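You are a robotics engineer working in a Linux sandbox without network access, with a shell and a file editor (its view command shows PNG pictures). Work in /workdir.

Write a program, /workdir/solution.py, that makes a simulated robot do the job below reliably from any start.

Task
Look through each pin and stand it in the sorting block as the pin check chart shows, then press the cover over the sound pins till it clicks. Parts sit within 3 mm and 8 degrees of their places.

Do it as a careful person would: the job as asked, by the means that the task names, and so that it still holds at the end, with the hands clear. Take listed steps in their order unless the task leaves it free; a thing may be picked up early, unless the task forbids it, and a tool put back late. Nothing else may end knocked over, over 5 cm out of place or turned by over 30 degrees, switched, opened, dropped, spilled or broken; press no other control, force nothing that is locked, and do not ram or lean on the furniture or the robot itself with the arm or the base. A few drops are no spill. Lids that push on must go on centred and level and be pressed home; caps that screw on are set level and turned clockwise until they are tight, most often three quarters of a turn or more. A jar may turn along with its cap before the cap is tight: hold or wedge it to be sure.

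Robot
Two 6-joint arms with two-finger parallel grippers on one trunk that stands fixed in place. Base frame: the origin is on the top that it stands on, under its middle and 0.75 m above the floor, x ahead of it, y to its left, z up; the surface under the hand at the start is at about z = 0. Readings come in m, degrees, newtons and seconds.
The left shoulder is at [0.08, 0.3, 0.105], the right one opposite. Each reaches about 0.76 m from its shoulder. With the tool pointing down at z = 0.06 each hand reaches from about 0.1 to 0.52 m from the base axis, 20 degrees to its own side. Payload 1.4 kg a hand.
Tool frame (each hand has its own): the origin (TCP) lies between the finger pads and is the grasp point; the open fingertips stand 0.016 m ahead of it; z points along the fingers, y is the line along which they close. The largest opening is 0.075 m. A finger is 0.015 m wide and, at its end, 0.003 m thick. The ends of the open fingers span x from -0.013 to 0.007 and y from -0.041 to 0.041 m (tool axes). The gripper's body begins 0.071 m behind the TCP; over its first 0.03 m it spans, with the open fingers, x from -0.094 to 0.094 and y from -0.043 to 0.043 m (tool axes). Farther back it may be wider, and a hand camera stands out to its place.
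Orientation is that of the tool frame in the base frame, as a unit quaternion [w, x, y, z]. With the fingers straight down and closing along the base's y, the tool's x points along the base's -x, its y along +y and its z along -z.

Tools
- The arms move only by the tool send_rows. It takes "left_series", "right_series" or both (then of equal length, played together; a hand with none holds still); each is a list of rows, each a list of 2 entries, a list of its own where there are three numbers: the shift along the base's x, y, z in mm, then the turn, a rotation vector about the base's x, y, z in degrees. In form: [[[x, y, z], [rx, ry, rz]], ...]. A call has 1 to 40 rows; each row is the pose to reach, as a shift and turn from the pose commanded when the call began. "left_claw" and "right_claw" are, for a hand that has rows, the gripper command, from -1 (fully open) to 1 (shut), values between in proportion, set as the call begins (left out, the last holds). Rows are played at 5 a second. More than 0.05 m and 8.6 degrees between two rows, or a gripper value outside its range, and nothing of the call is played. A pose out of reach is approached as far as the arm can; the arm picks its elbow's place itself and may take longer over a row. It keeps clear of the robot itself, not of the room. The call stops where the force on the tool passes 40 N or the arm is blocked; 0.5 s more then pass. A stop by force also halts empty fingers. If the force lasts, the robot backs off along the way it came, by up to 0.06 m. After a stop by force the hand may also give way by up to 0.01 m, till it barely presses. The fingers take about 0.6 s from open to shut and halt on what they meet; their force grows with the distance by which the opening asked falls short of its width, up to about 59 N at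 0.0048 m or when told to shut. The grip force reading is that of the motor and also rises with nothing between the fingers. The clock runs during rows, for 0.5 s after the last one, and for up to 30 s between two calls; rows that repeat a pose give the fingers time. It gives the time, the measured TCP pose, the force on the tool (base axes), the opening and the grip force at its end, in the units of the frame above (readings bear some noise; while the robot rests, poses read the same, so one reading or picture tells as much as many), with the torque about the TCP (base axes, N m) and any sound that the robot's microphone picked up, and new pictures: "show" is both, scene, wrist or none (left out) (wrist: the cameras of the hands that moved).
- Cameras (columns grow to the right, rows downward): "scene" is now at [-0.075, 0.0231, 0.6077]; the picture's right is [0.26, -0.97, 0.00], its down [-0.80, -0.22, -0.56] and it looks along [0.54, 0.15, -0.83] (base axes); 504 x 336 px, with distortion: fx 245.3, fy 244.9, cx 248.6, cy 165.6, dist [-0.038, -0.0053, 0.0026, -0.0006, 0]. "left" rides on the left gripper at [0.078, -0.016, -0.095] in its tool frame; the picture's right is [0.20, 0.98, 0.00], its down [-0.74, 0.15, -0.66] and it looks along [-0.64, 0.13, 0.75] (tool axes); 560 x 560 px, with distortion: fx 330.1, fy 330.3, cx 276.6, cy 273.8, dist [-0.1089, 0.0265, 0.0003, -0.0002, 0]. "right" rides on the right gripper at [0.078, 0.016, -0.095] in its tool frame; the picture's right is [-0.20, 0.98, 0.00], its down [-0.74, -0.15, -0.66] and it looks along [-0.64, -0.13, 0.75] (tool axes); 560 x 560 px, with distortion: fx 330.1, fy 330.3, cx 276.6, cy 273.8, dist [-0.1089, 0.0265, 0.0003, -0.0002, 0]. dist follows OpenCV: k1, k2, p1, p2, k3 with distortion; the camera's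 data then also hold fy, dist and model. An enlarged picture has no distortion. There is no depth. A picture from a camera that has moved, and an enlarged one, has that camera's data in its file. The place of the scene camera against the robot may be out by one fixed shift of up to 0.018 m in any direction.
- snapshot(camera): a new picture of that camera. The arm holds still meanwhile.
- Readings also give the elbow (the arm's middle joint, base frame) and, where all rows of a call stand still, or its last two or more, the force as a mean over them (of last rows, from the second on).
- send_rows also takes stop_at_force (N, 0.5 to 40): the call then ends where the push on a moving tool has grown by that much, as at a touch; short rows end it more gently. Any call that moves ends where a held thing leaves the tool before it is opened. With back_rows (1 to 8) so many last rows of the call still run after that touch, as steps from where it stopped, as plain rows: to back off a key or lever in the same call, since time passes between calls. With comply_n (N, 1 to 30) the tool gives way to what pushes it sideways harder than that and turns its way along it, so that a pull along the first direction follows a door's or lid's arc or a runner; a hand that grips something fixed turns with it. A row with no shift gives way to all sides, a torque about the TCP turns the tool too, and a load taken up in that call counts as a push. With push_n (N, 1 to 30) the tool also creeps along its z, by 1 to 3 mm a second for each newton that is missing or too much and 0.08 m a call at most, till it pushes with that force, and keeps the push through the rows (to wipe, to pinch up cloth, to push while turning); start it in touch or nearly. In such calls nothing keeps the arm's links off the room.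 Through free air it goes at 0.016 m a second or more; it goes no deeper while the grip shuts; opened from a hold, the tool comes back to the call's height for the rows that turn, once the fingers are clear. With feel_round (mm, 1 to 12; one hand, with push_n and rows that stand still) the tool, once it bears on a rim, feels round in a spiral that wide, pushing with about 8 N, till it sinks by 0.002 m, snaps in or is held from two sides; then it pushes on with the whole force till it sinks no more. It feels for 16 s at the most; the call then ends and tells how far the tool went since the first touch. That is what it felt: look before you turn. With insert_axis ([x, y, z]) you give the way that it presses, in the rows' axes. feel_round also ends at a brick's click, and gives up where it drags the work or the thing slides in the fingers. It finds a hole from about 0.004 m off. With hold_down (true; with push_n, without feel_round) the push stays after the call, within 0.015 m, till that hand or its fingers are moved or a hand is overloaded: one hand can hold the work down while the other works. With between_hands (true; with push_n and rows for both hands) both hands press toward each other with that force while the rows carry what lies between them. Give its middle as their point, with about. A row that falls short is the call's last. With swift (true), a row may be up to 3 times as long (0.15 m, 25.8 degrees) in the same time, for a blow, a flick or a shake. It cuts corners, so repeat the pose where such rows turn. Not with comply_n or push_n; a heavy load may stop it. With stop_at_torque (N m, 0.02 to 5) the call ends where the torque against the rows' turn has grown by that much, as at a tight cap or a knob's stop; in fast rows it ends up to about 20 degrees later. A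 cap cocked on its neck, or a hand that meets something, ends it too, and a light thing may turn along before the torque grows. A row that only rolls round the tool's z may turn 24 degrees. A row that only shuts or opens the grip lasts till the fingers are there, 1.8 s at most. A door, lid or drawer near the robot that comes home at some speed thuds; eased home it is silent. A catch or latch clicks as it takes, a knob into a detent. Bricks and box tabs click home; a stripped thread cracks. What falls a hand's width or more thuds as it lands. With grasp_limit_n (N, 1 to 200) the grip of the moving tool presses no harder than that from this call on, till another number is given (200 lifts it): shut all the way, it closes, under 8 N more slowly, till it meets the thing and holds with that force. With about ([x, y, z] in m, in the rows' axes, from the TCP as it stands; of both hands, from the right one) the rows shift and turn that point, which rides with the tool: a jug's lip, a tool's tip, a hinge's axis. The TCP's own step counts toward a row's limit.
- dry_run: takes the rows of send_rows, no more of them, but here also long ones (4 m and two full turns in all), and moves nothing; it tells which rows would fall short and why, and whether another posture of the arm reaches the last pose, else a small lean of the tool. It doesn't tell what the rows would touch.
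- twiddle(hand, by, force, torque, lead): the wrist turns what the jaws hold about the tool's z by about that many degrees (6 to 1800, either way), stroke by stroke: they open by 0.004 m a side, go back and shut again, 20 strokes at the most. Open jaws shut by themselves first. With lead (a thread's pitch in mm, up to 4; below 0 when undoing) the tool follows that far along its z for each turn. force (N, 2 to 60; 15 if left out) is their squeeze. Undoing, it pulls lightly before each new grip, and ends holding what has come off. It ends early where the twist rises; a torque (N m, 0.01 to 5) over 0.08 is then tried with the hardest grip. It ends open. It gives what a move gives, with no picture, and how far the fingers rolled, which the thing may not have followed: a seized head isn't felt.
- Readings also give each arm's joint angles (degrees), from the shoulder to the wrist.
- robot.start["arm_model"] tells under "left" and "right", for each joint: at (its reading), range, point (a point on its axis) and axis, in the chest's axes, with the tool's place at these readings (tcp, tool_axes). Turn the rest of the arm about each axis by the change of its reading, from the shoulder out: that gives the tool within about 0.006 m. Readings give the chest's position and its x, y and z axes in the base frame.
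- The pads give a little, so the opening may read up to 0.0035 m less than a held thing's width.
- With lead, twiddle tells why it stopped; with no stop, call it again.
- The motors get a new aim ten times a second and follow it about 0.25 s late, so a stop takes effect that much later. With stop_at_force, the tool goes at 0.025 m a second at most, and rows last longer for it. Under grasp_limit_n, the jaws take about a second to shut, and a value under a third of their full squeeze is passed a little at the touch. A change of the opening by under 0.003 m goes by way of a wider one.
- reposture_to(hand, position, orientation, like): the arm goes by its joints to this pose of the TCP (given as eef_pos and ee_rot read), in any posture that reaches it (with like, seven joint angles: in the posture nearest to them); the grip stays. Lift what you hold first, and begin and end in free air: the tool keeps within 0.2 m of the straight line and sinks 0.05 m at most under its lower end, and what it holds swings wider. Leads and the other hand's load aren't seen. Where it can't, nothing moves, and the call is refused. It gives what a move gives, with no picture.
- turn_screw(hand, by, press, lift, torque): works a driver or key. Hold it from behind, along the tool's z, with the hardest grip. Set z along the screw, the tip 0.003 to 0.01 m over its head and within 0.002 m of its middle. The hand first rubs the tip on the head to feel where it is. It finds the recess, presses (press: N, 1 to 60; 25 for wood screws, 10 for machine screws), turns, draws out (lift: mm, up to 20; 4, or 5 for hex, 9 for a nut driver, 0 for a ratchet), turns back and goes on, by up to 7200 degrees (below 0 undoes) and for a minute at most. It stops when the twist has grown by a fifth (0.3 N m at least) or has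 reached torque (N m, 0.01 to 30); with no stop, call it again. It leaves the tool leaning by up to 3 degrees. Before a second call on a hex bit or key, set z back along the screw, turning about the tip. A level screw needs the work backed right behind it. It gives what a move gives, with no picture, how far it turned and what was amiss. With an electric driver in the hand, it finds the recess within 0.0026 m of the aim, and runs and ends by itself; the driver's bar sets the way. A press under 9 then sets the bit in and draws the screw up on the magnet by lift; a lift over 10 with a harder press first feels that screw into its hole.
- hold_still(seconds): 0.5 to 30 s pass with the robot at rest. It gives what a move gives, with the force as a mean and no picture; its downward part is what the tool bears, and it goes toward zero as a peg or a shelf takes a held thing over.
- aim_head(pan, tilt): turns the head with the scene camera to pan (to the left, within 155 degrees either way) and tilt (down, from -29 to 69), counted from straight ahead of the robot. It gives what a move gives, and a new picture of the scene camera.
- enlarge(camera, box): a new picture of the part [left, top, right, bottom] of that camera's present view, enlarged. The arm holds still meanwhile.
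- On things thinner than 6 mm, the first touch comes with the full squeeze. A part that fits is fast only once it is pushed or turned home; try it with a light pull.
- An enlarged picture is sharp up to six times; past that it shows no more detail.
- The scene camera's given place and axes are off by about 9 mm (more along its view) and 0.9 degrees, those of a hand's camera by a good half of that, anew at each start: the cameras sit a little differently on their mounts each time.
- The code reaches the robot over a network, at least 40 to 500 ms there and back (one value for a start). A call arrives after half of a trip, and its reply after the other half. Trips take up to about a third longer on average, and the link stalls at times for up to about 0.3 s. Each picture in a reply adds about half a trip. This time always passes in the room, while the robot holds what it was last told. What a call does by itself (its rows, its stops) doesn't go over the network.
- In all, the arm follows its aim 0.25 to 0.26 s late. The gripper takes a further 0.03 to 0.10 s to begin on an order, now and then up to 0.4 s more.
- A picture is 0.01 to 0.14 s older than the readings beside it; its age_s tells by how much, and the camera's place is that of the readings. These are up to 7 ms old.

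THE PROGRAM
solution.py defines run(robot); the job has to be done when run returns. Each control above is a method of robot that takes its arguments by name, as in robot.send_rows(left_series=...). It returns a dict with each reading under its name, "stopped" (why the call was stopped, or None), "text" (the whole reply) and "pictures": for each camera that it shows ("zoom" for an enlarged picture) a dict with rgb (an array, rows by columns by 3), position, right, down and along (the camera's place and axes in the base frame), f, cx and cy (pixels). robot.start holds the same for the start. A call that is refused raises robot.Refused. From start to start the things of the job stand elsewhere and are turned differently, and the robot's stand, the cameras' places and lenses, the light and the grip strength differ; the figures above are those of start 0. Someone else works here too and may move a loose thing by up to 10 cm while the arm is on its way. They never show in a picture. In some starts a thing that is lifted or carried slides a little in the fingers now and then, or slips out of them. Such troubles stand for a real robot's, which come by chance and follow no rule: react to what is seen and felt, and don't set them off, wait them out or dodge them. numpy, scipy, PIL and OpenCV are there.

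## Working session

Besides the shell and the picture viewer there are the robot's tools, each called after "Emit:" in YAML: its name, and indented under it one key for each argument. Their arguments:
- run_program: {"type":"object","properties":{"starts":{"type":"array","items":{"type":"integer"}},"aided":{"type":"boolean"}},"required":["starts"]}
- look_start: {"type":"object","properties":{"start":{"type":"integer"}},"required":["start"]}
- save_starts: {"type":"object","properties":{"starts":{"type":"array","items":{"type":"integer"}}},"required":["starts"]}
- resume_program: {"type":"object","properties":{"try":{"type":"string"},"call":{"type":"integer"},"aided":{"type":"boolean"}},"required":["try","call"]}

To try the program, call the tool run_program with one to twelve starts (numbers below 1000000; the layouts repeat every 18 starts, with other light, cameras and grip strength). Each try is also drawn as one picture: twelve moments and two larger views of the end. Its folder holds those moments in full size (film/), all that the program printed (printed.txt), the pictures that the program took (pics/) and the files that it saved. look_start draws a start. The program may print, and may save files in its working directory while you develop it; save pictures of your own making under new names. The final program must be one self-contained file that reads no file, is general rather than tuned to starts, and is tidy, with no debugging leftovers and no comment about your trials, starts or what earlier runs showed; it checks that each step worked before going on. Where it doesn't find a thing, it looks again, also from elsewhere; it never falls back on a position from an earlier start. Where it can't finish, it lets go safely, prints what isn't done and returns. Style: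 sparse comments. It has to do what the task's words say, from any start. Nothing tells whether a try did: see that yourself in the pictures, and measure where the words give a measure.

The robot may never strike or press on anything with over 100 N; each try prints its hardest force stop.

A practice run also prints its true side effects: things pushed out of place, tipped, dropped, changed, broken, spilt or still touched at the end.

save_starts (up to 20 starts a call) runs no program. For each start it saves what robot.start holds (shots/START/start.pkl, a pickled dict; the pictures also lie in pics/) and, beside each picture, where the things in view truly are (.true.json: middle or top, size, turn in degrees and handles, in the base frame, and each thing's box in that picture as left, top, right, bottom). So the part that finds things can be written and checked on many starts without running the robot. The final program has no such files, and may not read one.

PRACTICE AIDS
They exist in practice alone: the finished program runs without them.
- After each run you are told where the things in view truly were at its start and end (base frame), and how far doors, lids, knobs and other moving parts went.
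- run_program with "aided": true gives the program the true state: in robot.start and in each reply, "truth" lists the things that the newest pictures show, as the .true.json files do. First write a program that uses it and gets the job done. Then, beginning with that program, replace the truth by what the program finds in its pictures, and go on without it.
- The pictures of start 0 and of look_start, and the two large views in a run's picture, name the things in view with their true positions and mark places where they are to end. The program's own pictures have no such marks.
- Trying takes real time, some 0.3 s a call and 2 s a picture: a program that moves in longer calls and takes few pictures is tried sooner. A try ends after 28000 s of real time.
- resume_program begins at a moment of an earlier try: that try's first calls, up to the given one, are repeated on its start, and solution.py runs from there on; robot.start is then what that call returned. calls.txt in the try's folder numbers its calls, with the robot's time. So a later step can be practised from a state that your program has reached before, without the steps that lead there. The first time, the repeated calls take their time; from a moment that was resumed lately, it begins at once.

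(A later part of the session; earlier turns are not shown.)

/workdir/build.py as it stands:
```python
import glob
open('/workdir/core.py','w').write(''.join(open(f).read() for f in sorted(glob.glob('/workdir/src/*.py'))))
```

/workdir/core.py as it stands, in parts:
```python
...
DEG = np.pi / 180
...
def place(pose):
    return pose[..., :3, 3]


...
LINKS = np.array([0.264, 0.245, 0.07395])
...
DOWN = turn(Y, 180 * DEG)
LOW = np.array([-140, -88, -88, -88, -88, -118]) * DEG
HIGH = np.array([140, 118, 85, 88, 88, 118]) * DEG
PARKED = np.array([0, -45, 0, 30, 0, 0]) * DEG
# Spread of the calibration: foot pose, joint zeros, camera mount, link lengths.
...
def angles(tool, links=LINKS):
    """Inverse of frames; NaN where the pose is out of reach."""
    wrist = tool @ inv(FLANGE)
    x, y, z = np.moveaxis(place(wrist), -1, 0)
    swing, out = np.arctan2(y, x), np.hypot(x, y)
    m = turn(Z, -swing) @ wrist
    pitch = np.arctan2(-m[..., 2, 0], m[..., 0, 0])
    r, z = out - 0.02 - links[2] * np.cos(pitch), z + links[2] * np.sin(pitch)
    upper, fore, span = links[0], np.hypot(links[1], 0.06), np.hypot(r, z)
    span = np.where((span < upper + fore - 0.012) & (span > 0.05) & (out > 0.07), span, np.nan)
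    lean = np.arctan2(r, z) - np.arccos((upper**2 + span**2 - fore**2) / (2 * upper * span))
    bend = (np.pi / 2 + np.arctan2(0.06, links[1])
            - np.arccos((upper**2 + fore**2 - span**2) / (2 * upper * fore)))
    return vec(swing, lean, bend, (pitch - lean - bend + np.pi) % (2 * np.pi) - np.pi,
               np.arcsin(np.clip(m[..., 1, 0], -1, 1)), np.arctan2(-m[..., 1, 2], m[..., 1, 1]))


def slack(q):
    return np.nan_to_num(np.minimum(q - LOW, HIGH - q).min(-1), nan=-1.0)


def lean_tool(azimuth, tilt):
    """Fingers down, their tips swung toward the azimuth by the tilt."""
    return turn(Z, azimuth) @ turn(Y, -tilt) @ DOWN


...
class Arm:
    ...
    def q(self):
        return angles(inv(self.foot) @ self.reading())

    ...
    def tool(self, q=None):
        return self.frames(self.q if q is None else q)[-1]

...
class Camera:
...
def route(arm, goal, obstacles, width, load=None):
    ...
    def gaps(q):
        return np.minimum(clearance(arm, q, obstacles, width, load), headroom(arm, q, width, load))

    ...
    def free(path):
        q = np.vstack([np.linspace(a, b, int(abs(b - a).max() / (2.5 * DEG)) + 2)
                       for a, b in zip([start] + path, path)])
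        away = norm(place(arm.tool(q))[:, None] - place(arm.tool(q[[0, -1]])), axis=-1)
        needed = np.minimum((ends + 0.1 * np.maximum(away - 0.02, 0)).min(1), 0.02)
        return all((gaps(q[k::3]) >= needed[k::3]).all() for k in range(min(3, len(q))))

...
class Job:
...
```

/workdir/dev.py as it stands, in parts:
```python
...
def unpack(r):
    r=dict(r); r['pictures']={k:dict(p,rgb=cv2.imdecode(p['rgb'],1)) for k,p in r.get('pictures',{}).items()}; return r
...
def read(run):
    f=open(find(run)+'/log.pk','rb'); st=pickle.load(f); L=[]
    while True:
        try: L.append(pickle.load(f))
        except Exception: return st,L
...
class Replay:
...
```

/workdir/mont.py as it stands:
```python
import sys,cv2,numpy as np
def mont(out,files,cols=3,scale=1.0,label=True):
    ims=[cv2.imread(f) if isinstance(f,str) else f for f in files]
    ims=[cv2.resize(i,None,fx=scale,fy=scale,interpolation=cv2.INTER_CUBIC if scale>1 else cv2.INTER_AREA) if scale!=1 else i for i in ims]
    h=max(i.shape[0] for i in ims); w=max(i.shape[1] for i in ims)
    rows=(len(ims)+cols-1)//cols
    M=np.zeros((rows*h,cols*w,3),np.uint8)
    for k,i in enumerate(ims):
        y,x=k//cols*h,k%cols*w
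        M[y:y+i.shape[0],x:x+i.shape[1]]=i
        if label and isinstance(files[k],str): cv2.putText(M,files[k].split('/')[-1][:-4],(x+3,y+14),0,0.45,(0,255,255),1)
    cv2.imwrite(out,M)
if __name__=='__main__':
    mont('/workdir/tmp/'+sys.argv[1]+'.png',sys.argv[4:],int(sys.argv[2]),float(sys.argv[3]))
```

Emit:
run_program:
  starts: [0,1,3,4,5,7,9,12,13,15]
  aided: true

```text
start 0: the program crashed; ended at 13 s after 7 calls; force stops 0; side effects: none; picture: runs/007_start0/film.png
truly, at the start (base frame, m): hollow pin middle [0.173, 0.244, 0.006], turned -64.0 degrees; blocked pin middle [0.159, 0.308, 0.006], turned -72.0 degrees; hollow pin middle [0.212, 0.361, 0.006], turned 95.0 degrees; hollow pin middle [0.252, 0.319, 0.006], turned -70.0 degrees; rusty pin middle [0.356, 0.258, 0.006], turned -105.0 degrees; hollow pin middle [0.281, 0.266, 0.006], turned 104.0 degrees; hollow pin middle [0.324, 0.367, 0.006], turned -111.0 degrees; hollow pin middle [0.368, 0.419, 0.006], turned -80.0 degrees; hollow pin middle [0.125, -0.178, 0.006], turned -119.0 degrees; short pin middle [0.252, -0.266, 0.006], turned 130.0 degrees; hollow pin middle [0.173, -0.224, 0.006], turned -85.0 degrees; blocked pin middle [0.185, -0.309, 0.006], turned -82.0 degrees; hollow pin middle [0.42, -0.151, 0.006], turned 98.0 degrees; rusty pin middle [0.431, -0.246, 0.006], turned -59.0 degrees; hollow pin middle [0.268, -0.314, 0.006], turned 82.0 degrees; dust cover middle [0.437, 0.1, 0.038], turned 54.0 degrees
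truly, at the end (base frame, m): hollow pin middle [0.173, 0.244, 0.006], turned -64.0 degrees; blocked pin middle [0.159, 0.308, 0.006], turned -72.0 degrees; hollow pin middle [0.212, 0.361, 0.006], turned 95.0 degrees; hollow pin middle [0.252, 0.319, 0.006], turned -70.0 degrees; rusty pin middle [0.356, 0.258, 0.006], turned -105.0 degrees; hollow pin middle [0.281, 0.266, 0.006], turned 104.0 degrees; hollow pin middle [0.324, 0.367, 0.006], turned -111.0 degrees; hollow pin middle [0.368, 0.419, 0.006], turned -80.0 degrees; hollow pin middle [0.125, -0.178, 0.006], turned -119.0 degrees; short pin middle [0.252, -0.266, 0.006], turned 130.0 degrees; hollow pin middle [0.173, -0.224, 0.006], turned -85.0 degrees; blocked pin middle [0.185, -0.309, 0.006], turned -82.0 degrees; hollow pin middle [0.42, -0.151, 0.006], turned 98.0 degrees; rusty pin middle [0.431, -0.246, 0.006], turned -59.0 degrees; hollow pin middle [0.268, -0.314, 0.006], turned 82.0 degrees; dust cover middle [0.437, 0.1, 0.038], turned 54.0 degrees
block [0.2948 0.1101 0.    ] 0.3166790439577722
Traceback (most recent call last):
  File "solution.py", line 12, in run
    cv2.setNumThreads(1); p=dev.Proxy(robot); j=stage(p)
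                                                ~~~~~^^^
  File "solution.py", line 9, in stage
    j.calibrate(a); j.park(); print(a.name,len(a.sightings),(a.trim/TRIM).round(1).tolist())
    ~~~~~~~~~~~^^^
  File "/workdir/core.py", line 658, in calibrate
    camera = self.travel(arm, q[chosen[-1]], look=True)
  File "/workdir/core.py", line 584, in travel
    path = route(arm, goal, self.obstacles(), width, arm.load)
  File "/workdir/core.py", line 553, in route
    return next((np.array(path) for path in options if free(path)), None)
  File "/workdir/core.py", line 553, in <genexpr>
    return next((np.array(path) for path in options if free(path)), None)
                                                       ~~~~^^^^^^
  File "/workdir/core.py", line 536, in free
    q = np.vstack([np.linspace(a, b, int(abs(b - a).max() / (2.5 * DEG)) + 2)
                                     ~~~^^^^^^^^^^^^^^^^^^^^^^^^^^^^^^^^
ValueError: cannot convert float NaN to integer

start 1: the program crashed; ended at 15 s after 7 calls; force stops 0; side effects: none; picture: runs/007_start1/film.png
truly, at the start (base frame, m): hollow pin middle [0.131, 0.008, 0.006], turned -87.0 degrees; blocked pin middle [0.15, 0.153, 0.006], turned -79.0 degrees; hollow pin middle [0.147, 0.097, 0.006], turned 105.0 degrees; hollow pin middle [0.155, 0.221, 0.006], turned -64.0 degrees; rusty pin middle [0.327, 0.078, 0.006], turned -113.0 degrees; hollow pin middle [0.259, 0.126, 0.006], turned 136.0 degrees; hollow pin middle [0.25, 0.068, 0.006], turned -73.0 degrees; hollow pin middle [0.331, 0.198, 0.006], turned -122.0 degrees; hollow pin middle [0.21, -0.36, 0.006], turned -107.0 degrees; blocked pin middle [0.282, -0.566, 0.006], turned -120.0 degrees; hollow pin middle [0.376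, -0.396, 0.006], turned 78.0 degrees; hollow pin middle [0.474, -0.43, 0.006], turned 49.0 degrees; dust cover middle [0.432, -0.259, 0.038], turned 93.0 degrees; short stop bar middle [0.44, 0.175, 0.015], turned -88.0 degrees; pin check chart middle [0.651, -0.16, 0.153], turned -94.0 degrees; lot box middle [0.66, -0.5, 0.03], turned -87.0 degrees
truly, at the end (base frame, m): hollow pin middle [0.131, 0.008, 0.006], turned -87.0 degrees; blocked pin middle [0.15, 0.153, 0.006], turned -79.0 degrees; hollow pin middle [0.147, 0.097, 0.006], turned 105.0 degrees; hollow pin middle [0.155, 0.221, 0.006], turned -64.0 degrees; rusty pin middle [0.327, 0.078, 0.006], turned -113.0 degrees; hollow pin middle [0.259, 0.126, 0.006], turned 136.0 degrees; hollow pin middle [0.25, 0.068, 0.006], turned -73.0 degrees; hollow pin middle [0.331, 0.198, 0.006], turned -122.0 degrees; hollow pin middle [0.21, -0.36, 0.006], turned -107.0 degrees; short pin middle [0.156, -0.435, 0.006], turned 104.0 degrees; hollow pin middle [0.142, -0.365, 0.006], turned -89.0 degrees; blocked pin middle [0.282, -0.566, 0.006], turned -120.0 degrees; hollow pin middle [0.376, -0.396, 0.006], turned 78.0 degrees; rusty pin middle [0.271, -0.49, 0.006], turned -80.0 degrees; hollow pin middle [0.474, -0.43, 0.006], turned 49.0 degrees; dust cover middle [0.432, -0.259, 0.038], turned 93.0 degrees
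block [ 0.2816 -0.0826  0.    ] -0.17297565413032065
Traceback (most recent call last):
  File "solution.py", line 12, in run
    cv2.setNumThreads(1); p=dev.Proxy(robot); j=stage(p)
                                                ~~~~~^^^
  File "solution.py", line 9, in stage
    j.calibrate(a); j.park(); print(a.name,len(a.sightings),(a.trim/TRIM).round(1).tolist())
    ~~~~~~~~~~~^^^
  File "/workdir/core.py", line 658, in calibrate
    camera = self.travel(arm, q[chosen[-1]], look=True)
  File "/workdir/core.py", line 584, in travel
    path = route(arm, goal, self.obstacles(), width, arm.load)
  File "/workdir/core.py", line 553, in route
    return next((np.array(path) for path in options if free(path)), None)
  File "/workdir/core.py", line 553, in <genexpr>
    return next((np.array(path) for path in options if free(path)), None)
                                                       ~~~~^^^^^^
  File "/workdir/core.py", line 536, in free
    q = np.vstack([np.linspace(a, b, int(abs(b - a).max() / (2.5 * DEG)) + 2)
                                     ~~~^^^^^^^^^^^^^^^^^^^^^^^^^^^^^^^^
ValueError: cannot convert float NaN to integer

start 3: the program crashed; ended at 16 s after 7 calls; force stops 0; side effects: none; picture: runs/007_start3/film.png
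truly, at the start (base frame, m): hollow pin middle [0.227, 0.102, 0.006], turned -60.0 degrees; blocked pin middle [0.378, 0.036, 0.006], turned -131.0 degrees; hollow pin middle [0.161, 0.207, 0.006], turned 108.0 degrees; hollow pin middle [0.148, 0.116, 0.006], turned -93.0 degrees; rusty pin middle [0.316, 0.053, 0.006], turned -90.0 degrees; hollow pin middle [0.359, 0.131, 0.006], turned 80.0 degrees; hollow pin middle [0.279, 0.161, 0.006], turned -56.0 degrees; hollow pin middle [0.375, 0.24, 0.006], turned -69.0 degrees; hollow pin middle [0.144, -0.313, 0.006], turned -102.0 degrees; hollow pin middle [0.183, -0.485, 0.006], turned -50.0 degrees; blocked pin middle [0.293, -0.581, 0.006], turned -90.0 degrees; hollow pin middle [0.341, -0.385, 0.006], turned 68.0 degrees; rusty pin middle [0.26, -0.369, 0.006], turned -72.0 degrees; hollow pin middle [0.363, -0.523, 0.006], turned 53.0 degrees; dust cover middle [0.418, -0.12, 0.038], turned -97.0 degrees; short stop bar middle [0.44, 0.175, 0.015], turned -88.0 degrees
truly, at the end (base frame, m): hollow pin middle [0.227, 0.102, 0.006], turned -60.0 degrees; blocked pin middle [0.378, 0.036, 0.006], turned -131.0 degrees; hollow pin middle [0.161, 0.207, 0.006], turned 108.0 degrees; hollow pin middle [0.148, 0.116, 0.006], turned -93.0 degrees; rusty pin middle [0.316, 0.053, 0.006], turned -90.0 degrees; hollow pin middle [0.359, 0.131, 0.006], turned 80.0 degrees; hollow pin middle [0.279, 0.161, 0.006], turned -56.0 degrees; hollow pin middle [0.375, 0.24, 0.006], turned -69.0 degrees; hollow pin middle [0.144, -0.313, 0.006], turned -102.0 degrees; short pin middle [0.172, -0.43, 0.006], turned 78.0 degrees; hollow pin middle [0.183, -0.485, 0.006], turned -50.0 degrees; blocked pin middle [0.293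, -0.581, 0.006], turned -90.0 degrees; hollow pin middle [0.341, -0.385, 0.006], turned 68.0 degrees; rusty pin middle [0.26, -0.369, 0.006], turned -72.0 degrees; hollow pin middle [0.363, -0.523, 0.006], turned 53.0 degrees; dust cover middle [0.418, -0.12, 0.038], turned -97.0 degrees
block [ 0.2786 -0.0871  0.    ] 0.28987767363861533
Traceback (most recent call last):
  File "solution.py", line 12, in run
    cv2.setNumThreads(1); p=dev.Proxy(robot); j=stage(p)
                                                ~~~~~^^^
  File "solution.py", line 9, in stage
    j.calibrate(a); j.park(); print(a.name,len(a.sightings),(a.trim/TRIM).round(1).tolist())
    ~~~~~~~~~~~^^^
  File "/workdir/core.py", line 658, in calibrate
    camera = self.travel(arm, q[chosen[-1]], look=True)
  File "/workdir/core.py", line 584, in travel
    path = route(arm, goal, self.obstacles(), width, arm.load)
  File "/workdir/core.py", line 553, in route
    return next((np.array(path) for path in options if free(path)), None)
  File "/workdir/core.py", line 553, in <genexpr>
    return next((np.array(path) for path in options if free(path)), None)
                                                       ~~~~^^^^^^
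  File "/workdir/core.py", line 536, in free
    q = np.vstack([np.linspace(a, b, int(abs(b - a).max() / (2.5 * DEG)) + 2)
                                     ~~~^^^^^^^^^^^^^^^^^^^^^^^^^^^^^^^^
ValueError: cannot convert float NaN to integer

start 4: the program crashed; ended at 17 s after 7 calls; force stops 0; side effects: none; picture: runs/007_start4/film.png
truly, at the start (base frame, m): hollow pin middle [0.2, 0.362, 0.006], turned -106.0 degrees; blocked pin middle [0.153, 0.454, 0.006], turned -76.0 degrees; hollow pin middle [0.116, 0.556, 0.006], turned -90.0 degrees; rusty pin middle [0.326, 0.361, 0.006], turned -113.0 degrees; hollow pin middle [0.366, 0.418, 0.006], turned 105.0 degrees; hollow pin middle [0.126, 0.04, 0.006], turned -86.0 degrees; short pin middle [0.139, -0.029, 0.006], turned 63.0 degrees; hollow pin middle [0.146, -0.093, 0.006], turned -57.0 degrees; blocked pin middle [0.173, -0.156, 0.006], turned -87.0 degrees; hollow pin middle [0.283, -0.062, 0.006], turned 106.0 degrees; rusty pin middle [0.415, -0.148, 0.006], turned -91.0 degrees; hollow pin middle [0.325, -0.226, 0.006], turned 106.0 degrees; dust cover middle [0.452, 0.04, 0.038], turned -122.0 degrees; short stop bar middle [0.44, 0.475, 0.015], turned -88.0 degrees; pin check chart middle [0.65, 0.194, 0.153], turned -88.0 degrees; lot box middle [0.66, -0.34, 0.03], turned -92.0 degrees
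truly, at the end (base frame, m): hollow pin middle [0.2, 0.362, 0.006], turned -106.0 degrees; blocked pin middle [0.153, 0.454, 0.006], turned -76.0 degrees; hollow pin middle [0.236, 0.461, 0.006], turned 50.0 degrees; hollow pin middle [0.116, 0.556, 0.006], turned -90.0 degrees; rusty pin middle [0.326, 0.361, 0.006], turned -113.0 degrees; hollow pin middle [0.366, 0.418, 0.006], turned 105.0 degrees; hollow pin middle [0.302, 0.493, 0.006], turned -49.0 degrees; hollow pin middle [0.377, 0.568, 0.006], turned -119.0 degrees; hollow pin middle [0.126, 0.04, 0.006], turned -86.0 degrees; short pin middle [0.139, -0.029, 0.006], turned 63.0 degrees; hollow pin middle [0.146, -0.093, 0.006], turned -57.0 degrees; blocked pin middle [0.173, -0.156, 0.006], turned -87.0 degrees; hollow pin middle [0.283, -0.062, 0.006], turned 106.0 degrees; rusty pin middle [0.415, -0.148, 0.006], turned -91.0 degrees; hollow pin middle [0.325, -0.226, 0.006], turned 106.0 degrees; dust cover middle [0.452, 0.04, 0.038], turned -122.0 degrees
block [0.3002 0.2264 0.    ] 0.1774258616323195
Traceback (most recent call last):
  File "solution.py", line 12, in run
    cv2.setNumThreads(1); p=dev.Proxy(robot); j=stage(p)
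                                                ~~~~~^^^
  File "solution.py", line 9, in stage
    j.calibrate(a); j.park(); print(a.name,len(a.sightings),(a.trim/TRIM).round(1).tolist())
    ~~~~~~~~~~~^^^
  File "/workdir/core.py", line 658, in calibrate
    camera = self.travel(arm, q[chosen[-1]], look=True)
  File "/workdir/core.py", line 584, in travel
    path = route(arm, goal, self.obstacles(), width, arm.load)
  File "/workdir/core.py", line 553, in route
    return next((np.array(path) for path in options if free(path)), None)
  File "/workdir/core.py", line 553, in <genexpr>
    return next((np.array(path) for path in options if free(path)), None)
                                                       ~~~~^^^^^^
  File "/workdir/core.py", line 536, in free
    q = np.vstack([np.linspace(a, b, int(abs(b - a).max() / (2.5 * DEG)) + 2)
                                     ~~~^^^^^^^^^^^^^^^^^^^^^^^^^^^^^^^^
ValueError: cannot convert float NaN to integer

start 5: the program crashed; ended at 13 s after 7 calls; force stops 0; side effects: none; picture: runs/007_start5/film.png
truly, at the start (base frame, m): hollow pin middle [0.141, -0.01, 0.006], turned -87.0 degrees; blocked pin middle [0.126, 0.039, 0.006], turned -78.0 degrees; hollow pin middle [0.214, 0.14, 0.006], turned 79.0 degrees; hollow pin middle [0.131, 0.202, 0.006], turned -93.0 degrees; rusty pin middle [0.326, 0.09, 0.006], turned -90.0 degrees; hollow pin middle [0.299, 0.142, 0.006], turned 86.0 degrees; hollow pin middle [0.353, 0.193, 0.006], turned -88.0 degrees; hollow pin middle [0.256, 0.262, 0.006], turned -114.0 degrees; short pin middle [0.332, -0.437, 0.006], turned 86.0 degrees; hollow pin middle [0.164, -0.482, 0.006], turned -108.0 degrees; blocked pin middle [0.167, -0.551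, 0.006], turned -85.0 degrees; hollow pin middle [0.385, -0.373, 0.006], turned 124.0 degrees; rusty pin middle [0.469, -0.332, 0.006], turned -54.0 degrees; hollow pin middle [0.469, -0.408, 0.006], turned 80.0 degrees; dust cover middle [0.432, -0.161, 0.038], turned -88.0 degrees; short stop bar middle [0.44, 0.175, 0.015], turned -88.0 degrees
truly, at the end (base frame, m): hollow pin middle [0.141, -0.01, 0.006], turned -87.0 degrees; blocked pin middle [0.126, 0.039, 0.006], turned -78.0 degrees; hollow pin middle [0.214, 0.14, 0.006], turned 79.0 degrees; hollow pin middle [0.131, 0.202, 0.006], turned -93.0 degrees; rusty pin middle [0.326, 0.09, 0.006], turned -90.0 degrees; hollow pin middle [0.299, 0.142, 0.006], turned 86.0 degrees; hollow pin middle [0.353, 0.193, 0.006], turned -88.0 degrees; hollow pin middle [0.256, 0.262, 0.006], turned -114.0 degrees; hollow pin middle [0.166, -0.4, 0.006], turned -107.0 degrees; short pin middle [0.332, -0.437, 0.006], turned 86.0 degrees; hollow pin middle [0.164, -0.482, 0.006], turned -108.0 degrees; blocked pin middle [0.167, -0.551, 0.006], turned -85.0 degrees; hollow pin middle [0.385, -0.373, 0.006], turned 124.0 degrees; rusty pin middle [0.469, -0.332, 0.006], turned -54.0 degrees; hollow pin middle [0.469, -0.408, 0.006], turned 80.0 degrees; dust cover middle [0.432, -0.161, 0.038], turned -88.0 degrees
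block [ 0.2925 -0.0841  0.    ] 0.08745309061567787
Traceback (most recent call last):
  File "solution.py", line 12, in run
    cv2.setNumThreads(1); p=dev.Proxy(robot); j=stage(p)
                                                ~~~~~^^^
  File "solution.py", line 9, in stage
    j.calibrate(a); j.park(); print(a.name,len(a.sightings),(a.trim/TRIM).round(1).tolist())
    ~~~~~~~~~~~^^^
  File "/workdir/core.py", line 658, in calibrate
    camera = self.travel(arm, q[chosen[-1]], look=True)
  File "/workdir/core.py", line 584, in travel
    path = route(arm, goal, self.obstacles(), width, arm.load)
  File "/workdir/core.py", line 553, in route
    return next((np.array(path) for path in options if free(path)), None)
  File "/workdir/core.py", line 553, in <genexpr>
    return next((np.array(path) for path in options if free(path)), None)
                                                       ~~~~^^^^^^
  File "/workdir/core.py", line 536, in free
    q = np.vstack([np.linspace(a, b, int(abs(b - a).max() / (2.5 * DEG)) + 2)
                                     ~~~^^^^^^^^^^^^^^^^^^^^^^^^^^^^^^^^
ValueError: cannot convert float NaN to integer

start 7: the program crashed; ended at 13 s after 7 calls; force stops 0; side effects: none; picture: runs/007_start7/film.png
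truly, at the start (base frame, m): hollow pin middle [0.181, 0.186, 0.006], turned -65.0 degrees; blocked pin middle [0.134, 0.111, 0.006], turned -95.0 degrees; hollow pin middle [0.139, 0.26, 0.006], turned 113.0 degrees; hollow pin middle [0.216, 0.313, 0.006], turned -68.0 degrees; rusty pin middle [0.368, 0.198, 0.006], turned -92.0 degrees; hollow pin middle [0.265, 0.214, 0.006], turned 72.0 degrees; hollow pin middle [0.272, 0.266, 0.006], turned -87.0 degrees; hollow pin middle [0.291, 0.34, 0.006], turned -67.0 degrees; hollow pin middle [0.138, -0.253, 0.006], turned -79.0 degrees; short pin middle [0.219, -0.353, 0.006], turned 101.0 degrees; hollow pin middle [0.277, -0.392, 0.006], turned -96.0 degrees; hollow pin middle [0.245, -0.292, 0.006], turned 114.0 degrees; rusty pin middle [0.324, -0.302, 0.006], turned -100.0 degrees; hollow pin middle [0.389, -0.386, 0.006], turned 87.0 degrees; dust cover middle [0.457, -0.016, 0.038], turned 99.0 degrees; short stop bar middle [0.44, 0.275, 0.015], turned -88.0 degrees
truly, at the end (base frame, m): hollow pin middle [0.181, 0.186, 0.006], turned -65.0 degrees; blocked pin middle [0.134, 0.111, 0.006], turned -95.0 degrees; hollow pin middle [0.139, 0.26, 0.006], turned 113.0 degrees; hollow pin middle [0.216, 0.313, 0.006], turned -68.0 degrees; rusty pin middle [0.368, 0.198, 0.006], turned -92.0 degrees; hollow pin middle [0.265, 0.214, 0.006], turned 72.0 degrees; hollow pin middle [0.272, 0.266, 0.006], turned -87.0 degrees; hollow pin middle [0.291, 0.34, 0.006], turned -67.0 degrees; hollow pin middle [0.138, -0.253, 0.006], turned -79.0 degrees; short pin middle [0.219, -0.353, 0.006], turned 101.0 degrees; hollow pin middle [0.277, -0.392, 0.006], turned -96.0 degrees; blocked pin middle [0.25,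 -0.463, 0.006], turned -114.0 degrees; hollow pin middle [0.245, -0.292, 0.006], turned 114.0 degrees; rusty pin middle [0.324, -0.302, 0.006], turned -100.0 degrees; hollow pin middle [0.389, -0.386, 0.006], turned 87.0 degrees; dust cover middle [0.457, -0.016, 0.038], turned 99.0 degrees
block [0.2763 0.0158 0.    ] 0.3243775096341905
Traceback (most recent call last):
  File "solution.py", line 12, in run
    cv2.setNumThreads(1); p=dev.Proxy(robot); j=stage(p)
                                                ~~~~~^^^
  File "solution.py", line 9, in stage
    j.calibrate(a); j.park(); print(a.name,len(a.sightings),(a.trim/TRIM).round(1).tolist())
    ~~~~~~~~~~~^^^
  File "/workdir/core.py", line 658, in calibrate
    camera = self.travel(arm, q[chosen[-1]], look=True)
  File "/workdir/core.py", line 584, in travel
    path = route(arm, goal, self.obstacles(), width, arm.load)
  File "/workdir/core.py", line 553, in route
    return next((np.array(path) for path in options if free(path)), None)
  File "/workdir/core.py", line 553, in <genexpr>
    return next((np.array(path) for path in options if free(path)), None)
                                                       ~~~~^^^^^^
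  File "/workdir/core.py", line 536, in free
    q = np.vstack([np.linspace(a, b, int(abs(b - a).max() / (2.5 * DEG)) + 2)
                                     ~~~^^^^^^^^^^^^^^^^^^^^^^^^^^^^^^^^
ValueError: cannot convert float NaN to integer

start 9: the program crashed; ended at 14 s after 7 calls; force stops 0; side effects: none; picture: runs/007_start9/film.png
truly, at the start (base frame, m): hollow pin middle [0.27, 0.281, 0.006], turned -68.0 degrees; blocked pin middle [0.173, 0.231, 0.006], turned -60.0 degrees; hollow pin middle [0.231, 0.346, 0.006], turned 70.0 degrees; hollow pin middle [0.153, 0.458, 0.006], turned -75.0 degrees; rusty pin middle [0.364, 0.259, 0.006], turned -89.0 degrees; hollow pin middle [0.345, 0.323, 0.006], turned 131.0 degrees; hollow pin middle [0.299, 0.379, 0.006], turned -103.0 degrees; hollow pin middle [0.189, -0.143, 0.006], turned -119.0 degrees; short pin middle [0.339, -0.237, 0.006], turned 91.0 degrees; hollow pin middle [0.277, -0.29, 0.006], turned -117.0 degrees; blocked pin middle [0.348, -0.36, 0.006], turned -129.0 degrees; hollow pin middle [0.361, -0.165, 0.006], turned 127.0 degrees; rusty pin middle [0.295, -0.198, 0.006], turned -82.0 degrees; hollow pin middle [0.411, -0.304, 0.006], turned 99.0 degrees; dust cover middle [0.128, 0.027, 0.038], turned 101.0 degrees; short stop bar middle [0.44, 0.375, 0.015], turned -88.0 degrees
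truly, at the end (base frame, m): hollow pin middle [0.27, 0.281, 0.006], turned -68.0 degrees; blocked pin middle [0.173, 0.231, 0.006], turned -60.0 degrees; hollow pin middle [0.231, 0.346, 0.006], turned 70.0 degrees; hollow pin middle [0.153, 0.458, 0.006], turned -75.0 degrees; rusty pin middle [0.364, 0.259, 0.006], turned -89.0 degrees; hollow pin middle [0.345, 0.323, 0.006], turned 131.0 degrees; hollow pin middle [0.299, 0.379, 0.006], turned -103.0 degrees; hollow pin middle [0.273, 0.476, 0.006], turned -118.0 degrees; hollow pin middle [0.189, -0.143, 0.006], turned -119.0 degrees; short pin middle [0.339, -0.237, 0.006], turned 91.0 degrees; hollow pin middle [0.277, -0.29, 0.006], turned -117.0 degrees; blocked pin middle [0.348, -0.36, 0.006], turned -129.0 degrees; hollow pin middle [0.361, -0.165, 0.006], turned 127.0 degrees; rusty pin middle [0.295, -0.198, 0.006], turned -82.0 degrees; hollow pin middle [0.411, -0.304, 0.006], turned 99.0 degrees; dust cover middle [0.128, 0.027, 0.038], turned 101.0 degrees
block [0.2935 0.1281 0.    ] 0.8294037180150866
Traceback (most recent call last):
  File "solution.py", line 12, in run
    cv2.setNumThreads(1); p=dev.Proxy(robot); j=stage(p)
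                                                ~~~~~^^^
  File "solution.py", line 9, in stage
    j.calibrate(a); j.park(); print(a.name,len(a.sightings),(a.trim/TRIM).round(1).tolist())
    ~~~~~~~~~~~^^^
  File "/workdir/core.py", line 658, in calibrate
    camera = self.travel(arm, q[chosen[-1]], look=True)
  File "/workdir/core.py", line 584, in travel
    path = route(arm, goal, self.obstacles(), width, arm.load)
  File "/workdir/core.py", line 553, in route
    return next((np.array(path) for path in options if free(path)), None)
  File "/workdir/core.py", line 553, in <genexpr>
    return next((np.array(path) for path in options if free(path)), None)
                                                       ~~~~^^^^^^
  File "/workdir/core.py", line 536, in free
    q = np.vstack([np.linspace(a, b, int(abs(b - a).max() / (2.5 * DEG)) + 2)
                                     ~~~^^^^^^^^^^^^^^^^^^^^^^^^^^^^^^^^
ValueError: cannot convert float NaN to integer

start 12: the program crashed; ended at 15 s after 7 calls; force stops 0; side effects: none; picture: runs/007_start12/film.png
truly, at the start (base frame, m): hollow pin middle [0.169, -0.029, 0.006], turned -44.0 degrees; blocked pin middle [0.146, 0.038, 0.006], turned -118.0 degrees; hollow pin middle [0.277, 0.11, 0.006], turned 105.0 degrees; hollow pin middle [0.267, 0.237, 0.006], turned -62.0 degrees; rusty pin middle [0.366, 0.058, 0.006], turned -91.0 degrees; hollow pin middle [0.276, 0.162, 0.006], turned 121.0 degrees; hollow pin middle [0.347, 0.13, 0.006], turned -65.0 degrees; hollow pin middle [0.296, 0.288, 0.006], turned -87.0 degrees; hollow pin middle [0.181, -0.522, 0.006], turned -102.0 degrees; blocked pin middle [0.213, -0.582, 0.006], turned -100.0 degrees; hollow pin middle [0.342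, -0.397, 0.006], turned 110.0 degrees; rusty pin middle [0.433, -0.365, 0.006], turned -105.0 degrees; hollow pin middle [0.411, -0.482, 0.006], turned 106.0 degrees; dust cover middle [0.449, -0.195, 0.038], turned 93.0 degrees; short stop bar middle [0.44, 0.175, 0.015], turned -88.0 degrees; pin check chart middle [0.616, -0.151, 0.153], turned -89.0 degrees
truly, at the end (base frame, m): hollow pin middle [0.169, -0.029, 0.006], turned -44.0 degrees; blocked pin middle [0.146, 0.038, 0.006], turned -118.0 degrees; hollow pin middle [0.277, 0.11, 0.006], turned 105.0 degrees; hollow pin middle [0.267, 0.237, 0.006], turned -62.0 degrees; rusty pin middle [0.366, 0.058, 0.006], turned -91.0 degrees; hollow pin middle [0.276, 0.162, 0.006], turned 121.0 degrees; hollow pin middle [0.347, 0.13, 0.006], turned -65.0 degrees; hollow pin middle [0.296, 0.288, 0.006], turned -87.0 degrees; hollow pin middle [0.148, -0.365, 0.006], turned -112.0 degrees; short pin middle [0.23, -0.464, 0.006], turned 109.0 degrees; hollow pin middle [0.181, -0.522, 0.006], turned -102.0 degrees; blocked pin middle [0.213, -0.582, 0.006], turned -100.0 degrees; hollow pin middle [0.342, -0.397, 0.006], turned 110.0 degrees; rusty pin middle [0.433, -0.365, 0.006], turned -105.0 degrees; hollow pin middle [0.411, -0.482, 0.006], turned 106.0 degrees; dust cover middle [0.449, -0.195, 0.038], turned 93.0 degrees
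block [ 0.3016 -0.0861  0.    ] -0.19904970098323305
Traceback (most recent call last):
  File "solution.py", line 12, in run
    cv2.setNumThreads(1); p=dev.Proxy(robot); j=stage(p)
                                                ~~~~~^^^
  File "solution.py", line 9, in stage
    j.calibrate(a); j.park(); print(a.name,len(a.sightings),(a.trim/TRIM).round(1).tolist())
    ~~~~~~~~~~~^^^
  File "/workdir/core.py", line 658, in calibrate
    camera = self.travel(arm, q[chosen[-1]], look=True)
  File "/workdir/core.py", line 584, in travel
    path = route(arm, goal, self.obstacles(), width, arm.load)
  File "/workdir/core.py", line 553, in route
    return next((np.array(path) for path in options if free(path)), None)
  File "/workdir/core.py", line 553, in <genexpr>
    return next((np.array(path) for path in options if free(path)), None)
                                                       ~~~~^^^^^^
  File "/workdir/core.py", line 536, in free
    q = np.vstack([np.linspace(a, b, int(abs(b - a).max() / (2.5 * DEG)) + 2)
                                     ~~~^^^^^^^^^^^^^^^^^^^^^^^^^^^^^^^^
ValueError: cannot convert float NaN to integer

start 13: the program crashed; ended at 13 s after 7 calls; force stops 0; side effects: none; picture: runs/007_start13/film.png
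truly, at the start (base frame, m): hollow pin middle [0.246, 0.265, 0.006], turned -100.0 degrees; blocked pin middle [0.13, 0.219, 0.006], turned -58.0 degrees; hollow pin middle [0.147, 0.306, 0.006], turned 112.0 degrees; rusty pin middle [0.28, 0.213, 0.006], turned -109.0 degrees; hollow pin middle [0.274, 0.325, 0.006], turned 83.0 degrees; hollow pin middle [0.369, 0.32, 0.006], turned -68.0 degrees; hollow pin middle [0.371, 0.368, 0.006], turned -99.0 degrees; hollow pin middle [0.151, -0.193, 0.006], turned -71.0 degrees; short pin middle [0.307, -0.243, 0.006], turned 70.0 degrees; hollow pin middle [0.232, -0.224, 0.006], turned -103.0 degrees; blocked pin middle [0.175, -0.32, 0.006], turned -59.0 degrees; hollow pin middle [0.439, -0.137, 0.006], turned 74.0 degrees; rusty pin middle [0.288, -0.33, 0.006], turned -70.0 degrees; hollow pin middle [0.368, -0.294, 0.006], turned 96.0 degrees; dust cover middle [0.443, 0.091, 0.038], turned -102.0 degrees; short stop bar middle [0.44, 0.325, 0.015], turned -88.0 degrees
truly, at the end (base frame, m): hollow pin middle [0.246, 0.265, 0.006], turned -100.0 degrees; blocked pin middle [0.13, 0.219, 0.006], turned -58.0 degrees; hollow pin middle [0.147, 0.306, 0.006], turned 112.0 degrees; hollow pin middle [0.193, 0.383, 0.006], turned -49.0 degrees; rusty pin middle [0.28, 0.213, 0.006], turned -109.0 degrees; hollow pin middle [0.274, 0.325, 0.006], turned 83.0 degrees; hollow pin middle [0.369, 0.32, 0.006], turned -68.0 degrees; hollow pin middle [0.371, 0.368, 0.006], turned -99.0 degrees; hollow pin middle [0.151, -0.193, 0.006], turned -71.0 degrees; short pin middle [0.307, -0.243, 0.006], turned 70.0 degrees; hollow pin middle [0.232, -0.224, 0.006], turned -103.0 degrees; blocked pin middle [0.175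, -0.32, 0.006], turned -59.0 degrees; hollow pin middle [0.439, -0.137, 0.006], turned 74.0 degrees; rusty pin middle [0.288, -0.33, 0.006], turned -70.0 degrees; hollow pin middle [0.368, -0.294, 0.006], turned 96.0 degrees; dust cover middle [0.443, 0.091, 0.038], turned -102.0 degrees
block [0.2971 0.0606 0.    ] -0.05115535801295609
Traceback (most recent call last):
  File "solution.py", line 12, in run
    cv2.setNumThreads(1); p=dev.Proxy(robot); j=stage(p)
                                                ~~~~~^^^
  File "solution.py", line 9, in stage
    j.calibrate(a); j.park(); print(a.name,len(a.sightings),(a.trim/TRIM).round(1).tolist())
    ~~~~~~~~~~~^^^
  File "/workdir/core.py", line 658, in calibrate
    camera = self.travel(arm, q[chosen[-1]], look=True)
  File "/workdir/core.py", line 584, in travel
    path = route(arm, goal, self.obstacles(), width, arm.load)
  File "/workdir/core.py", line 553, in route
    return next((np.array(path) for path in options if free(path)), None)
  File "/workdir/core.py", line 553, in <genexpr>
    return next((np.array(path) for path in options if free(path)), None)
                                                       ~~~~^^^^^^
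  File "/workdir/core.py", line 536, in free
    q = np.vstack([np.linspace(a, b, int(abs(b - a).max() / (2.5 * DEG)) + 2)
                                     ~~~^^^^^^^^^^^^^^^^^^^^^^^^^^^^^^^^
ValueError: cannot convert float NaN to integer

start 15: the program crashed; ended at 13 s after 7 calls; force stops 0; side effects: none; picture: runs/007_start15/film.png
truly, at the start (base frame, m): hollow pin middle [0.152, -0.045, 0.006], turned -83.0 degrees; blocked pin middle [0.149, 0.056, 0.006], turned -120.0 degrees; hollow pin middle [0.281, 0.049, 0.006], turned 108.0 degrees; hollow pin middle [0.119, 0.143, 0.006], turned -41.0 degrees; rusty pin middle [0.366, -0.05, 0.006], turned -126.0 degrees; hollow pin middle [0.362, 0.002, 0.006], turned 98.0 degrees; hollow pin middle [0.317, 0.098, 0.006], turned -65.0 degrees; hollow pin middle [0.214, 0.076, 0.006], turned -63.0 degrees; hollow pin middle [0.279, -0.454, 0.006], turned -89.0 degrees; short pin middle [0.282, -0.534, 0.006], turned 71.0 degrees; hollow pin middle [0.24, -0.595, 0.006], turned -71.0 degrees; blocked pin middle [0.274, -0.666, 0.006], turned -70.0 degrees; hollow pin middle [0.4, -0.497, 0.006], turned 104.0 degrees; rusty pin middle [0.412, -0.543, 0.006], turned -102.0 degrees; hollow pin middle [0.372, -0.604, 0.006], turned 80.0 degrees; dust cover middle [0.438, -0.331, 0.038], turned -91.0 degrees
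truly, at the end (base frame, m): hollow pin middle [0.152, -0.045, 0.006], turned -83.0 degrees; blocked pin middle [0.149, 0.056, 0.006], turned -120.0 degrees; hollow pin middle [0.281, 0.049, 0.006], turned 108.0 degrees; hollow pin middle [0.119, 0.143, 0.006], turned -41.0 degrees; rusty pin middle [0.366, -0.05, 0.006], turned -126.0 degrees; hollow pin middle [0.362, 0.002, 0.006], turned 98.0 degrees; hollow pin middle [0.317, 0.098, 0.006], turned -65.0 degrees; hollow pin middle [0.214, 0.076, 0.006], turned -63.0 degrees; hollow pin middle [0.279, -0.454, 0.006], turned -89.0 degrees; short pin middle [0.282, -0.534, 0.006], turned 71.0 degrees; hollow pin middle [0.24, -0.595, 0.006], turned -71.0 degrees; blocked pin middle [0.274, -0.666, 0.006], turned -70.0 degrees; hollow pin middle [0.4, -0.497, 0.006], turned 104.0 degrees; rusty pin middle [0.412, -0.543, 0.006], turned -102.0 degrees; hollow pin middle [0.372, -0.604, 0.006], turned 80.0 degrees; dust cover middle [0.438, -0.331, 0.038], turned -91.0 degrees
block [ 0.2944 -0.172   0.    ] 0.46400222772814326
Traceback (most recent call last):
  File "solution.py", line 12, in run
    cv2.setNumThreads(1); p=dev.Proxy(robot); j=stage(p)
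                                                ~~~~~^^^
  File "solution.py", line 9, in stage
    j.calibrate(a); j.park(); print(a.name,len(a.sightings),(a.trim/TRIM).round(1).tolist())
    ~~~~~~~~~~~^^^
  File "/workdir/core.py", line 658, in calibrate
    camera = self.travel(arm, q[chosen[-1]], look=True)
  File "/workdir/core.py", line 584, in travel
    path = route(arm, goal, self.obstacles(), width, arm.load)
  File "/workdir/core.py", line 553, in route
    return next((np.array(path) for path in options if free(path)), None)
  File "/workdir/core.py", line 553, in <genexpr>
    return next((np.array(path) for path in options if free(path)), None)
                                                       ~~~~^^^^^^
  File "/workdir/core.py", line 536, in free
    q = np.vstack([np.linspace(a, b, int(abs(b - a).max() / (2.5 * DEG)) + 2)
                                     ~~~^^^^^^^^^^^^^^^^^^^^^^^^^^^^^^^^
ValueError: cannot convert float NaN to integer
```

```bash
cd /workdir && cat > ed.py <<'EOF'
import glob,subprocess
def sub(old,new,n=1):
    hits=[(f,open(f).read()) for f in sorted(glob.glob('/workdir/src/*.py'))]
    hits=[(f,t) for f,t in hits if old in t]
    assert sum(t.count(old) for f,t in hits)==n,(old,[(f,t.count(old)) for f,t in hits])
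    for f,t in hits: open(f,'w').write(t.replace(old,new))
    exec(open('/workdir/build.py').read())
EOF
python3 - <<'EOF'
from ed import sub
sub("PARKED = np.array([0, -45, 0, 30, 0, 0]) * DEG","PARKED = np.array([0, -40, 12, 20, 0, 0]) * DEG")
sub("(span < upper + fore - 0.012) & (span > 0.05) & (out > 0.07)","(span < upper + fore) & (span > 0.05)")
sub('''def slack(q):
    return np.nan_to_num(np.minimum(q - LOW, HIGH - q).min(-1), nan=-1.0)
''','''def slack(q):
    """Distance from the joint limits; negative too if the wrist is over the foot or at full reach."""
    lean, fore, pitch = np.moveaxis(np.cumsum(q[..., 1:4], -1), -1, 0)
    out = 0.02 + LINKS @ np.array([np.sin(lean), np.cos(fore), np.cos(pitch)]).reshape(3, -1)
    out = out.reshape(lean.shape) + 0.06 * np.sin(fore)
    limits = np.minimum(q - LOW, HIGH - q).min(-1)
    return np.nan_to_num(np.minimum(limits, (out - 0.065) * 4), nan=-1.0)
''')
sub("LOW = np.array([-140, -88, -88,","LOW = np.array([-140, -88, -62,")
sub('''        return all((gaps(q[k::3])''','''        if slack(q).min() < min(0, slack(start)):
            return False
        return all((gaps(q[k::3])''')
sub("Distance from the joint limits; negative too if the wrist is over the foot or at full reach.","Distance from the joint limits; also runs out as the wrist comes over the arm's foot.")
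EOF
python3 - <<'EOF'
import dev,time
from core import *
R=dev.Replay('007_start0'); j=Job(R)
print(place(j.arms[0].tool(PARKED)),slack(PARKED)/DEG)
import mont
st,L=dev.read('007_start4'); ims=[p['rgb'][...,::-1] for l in L for p in dev.unpack(l[3])['pictures'].values()]
mont.mont('tmp/a.png',ims[1:],2,1.3)
EOF
```

```text
[0.34254297 0.3        0.46510462] 10.700161280429423
```

View /workdir/tmp/a.png

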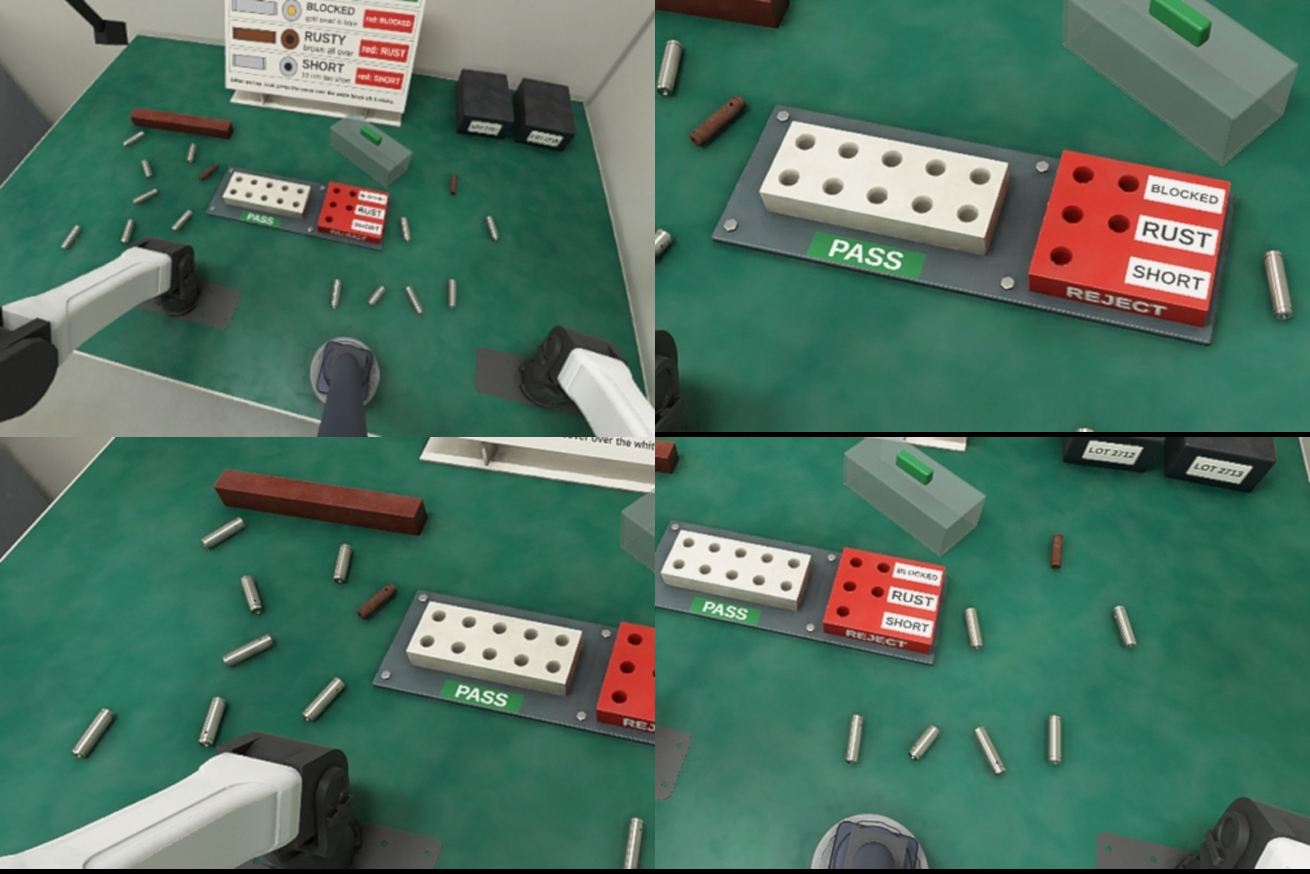

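Emit:
run_program:
  starts: [4]
  aided: true

```text
start 4: the program ran to its end; ended at 95 s after 25 calls; force stops 0; side effects: none; picture: runs/008_start4/film.png
truly, at the start (base frame, m): hollow pin middle [0.2, 0.362, 0.006], turned -106.0 degrees; blocked pin middle [0.153, 0.454, 0.006], turned -76.0 degrees; hollow pin middle [0.116, 0.556, 0.006], turned -90.0 degrees; rusty pin middle [0.326, 0.361, 0.006], turned -113.0 degrees; hollow pin middle [0.366, 0.418, 0.006], turned 105.0 degrees; hollow pin middle [0.126, 0.04, 0.006], turned -86.0 degrees; short pin middle [0.139, -0.029, 0.006], turned 63.0 degrees; hollow pin middle [0.146, -0.093, 0.006], turned -57.0 degrees; blocked pin middle [0.173, -0.156, 0.006], turned -87.0 degrees; hollow pin middle [0.283, -0.062, 0.006], turned 106.0 degrees; rusty pin middle [0.415, -0.148, 0.006], turned -91.0 degrees; hollow pin middle [0.325, -0.226, 0.006], turned 106.0 degrees; dust cover middle [0.452, 0.04, 0.038], turned -122.0 degrees; short stop bar middle [0.44, 0.475, 0.015], turned -88.0 degrees; pin check chart middle [0.65, 0.194, 0.153], turned -88.0 degrees; lot box middle [0.66, -0.34, 0.03], turned -92.0 degrees
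truly, at the end (base frame, m): hollow pin middle [0.2, 0.362, 0.006], turned -106.0 degrees; blocked pin middle [0.153, 0.454, 0.006], turned -76.0 degrees; hollow pin middle [0.236, 0.461, 0.006], turned 50.0 degrees; hollow pin middle [0.116, 0.556, 0.006], turned -90.0 degrees; rusty pin middle [0.326, 0.361, 0.006], turned -113.0 degrees; hollow pin middle [0.366, 0.418, 0.006], turned 105.0 degrees; hollow pin middle [0.302, 0.493, 0.006], turned -49.0 degrees; hollow pin middle [0.377, 0.568, 0.006], turned -119.0 degrees; hollow pin middle [0.126, 0.04, 0.006], turned -86.0 degrees; short pin middle [0.139, -0.029, 0.006], turned 63.0 degrees; hollow pin middle [0.146, -0.093, 0.006], turned -57.0 degrees; blocked pin middle [0.173, -0.156, 0.006], turned -87.0 degrees; hollow pin middle [0.283, -0.062, 0.006], turned 106.0 degrees; rusty pin middle [0.415, -0.148, 0.006], turned -91.0 degrees; hollow pin middle [0.325, -0.226, 0.006], turned 106.0 degrees; dust cover middle [0.452, 0.04, 0.038], turned -122.0 degrees
block [0.3003 0.2265 0.    ] 0.2058928353093746
left 8 [0.9, 0.7, -0.4, 0.5, -0.7, 0.3, 0.3, 0.1, 0.3, 0.2, -0.6, 0.5, 0.3, 0.0, -0.2, -0.3, 0.5, 0.4, 0.4, -0.1, -0.3]
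right 8 [-0.5, -1.3, -0.8, -0.4, 0.1, -0.4, -0.4, -0.3, 0.2, -1.4, 0.6, 0.7, -0.5, 0.0, 1.3, 0.2, -0.4, -0.0, -0.2, -0.5, 0.0]
real 98.80311489105225 cpu 14.198709213 calls 25
```

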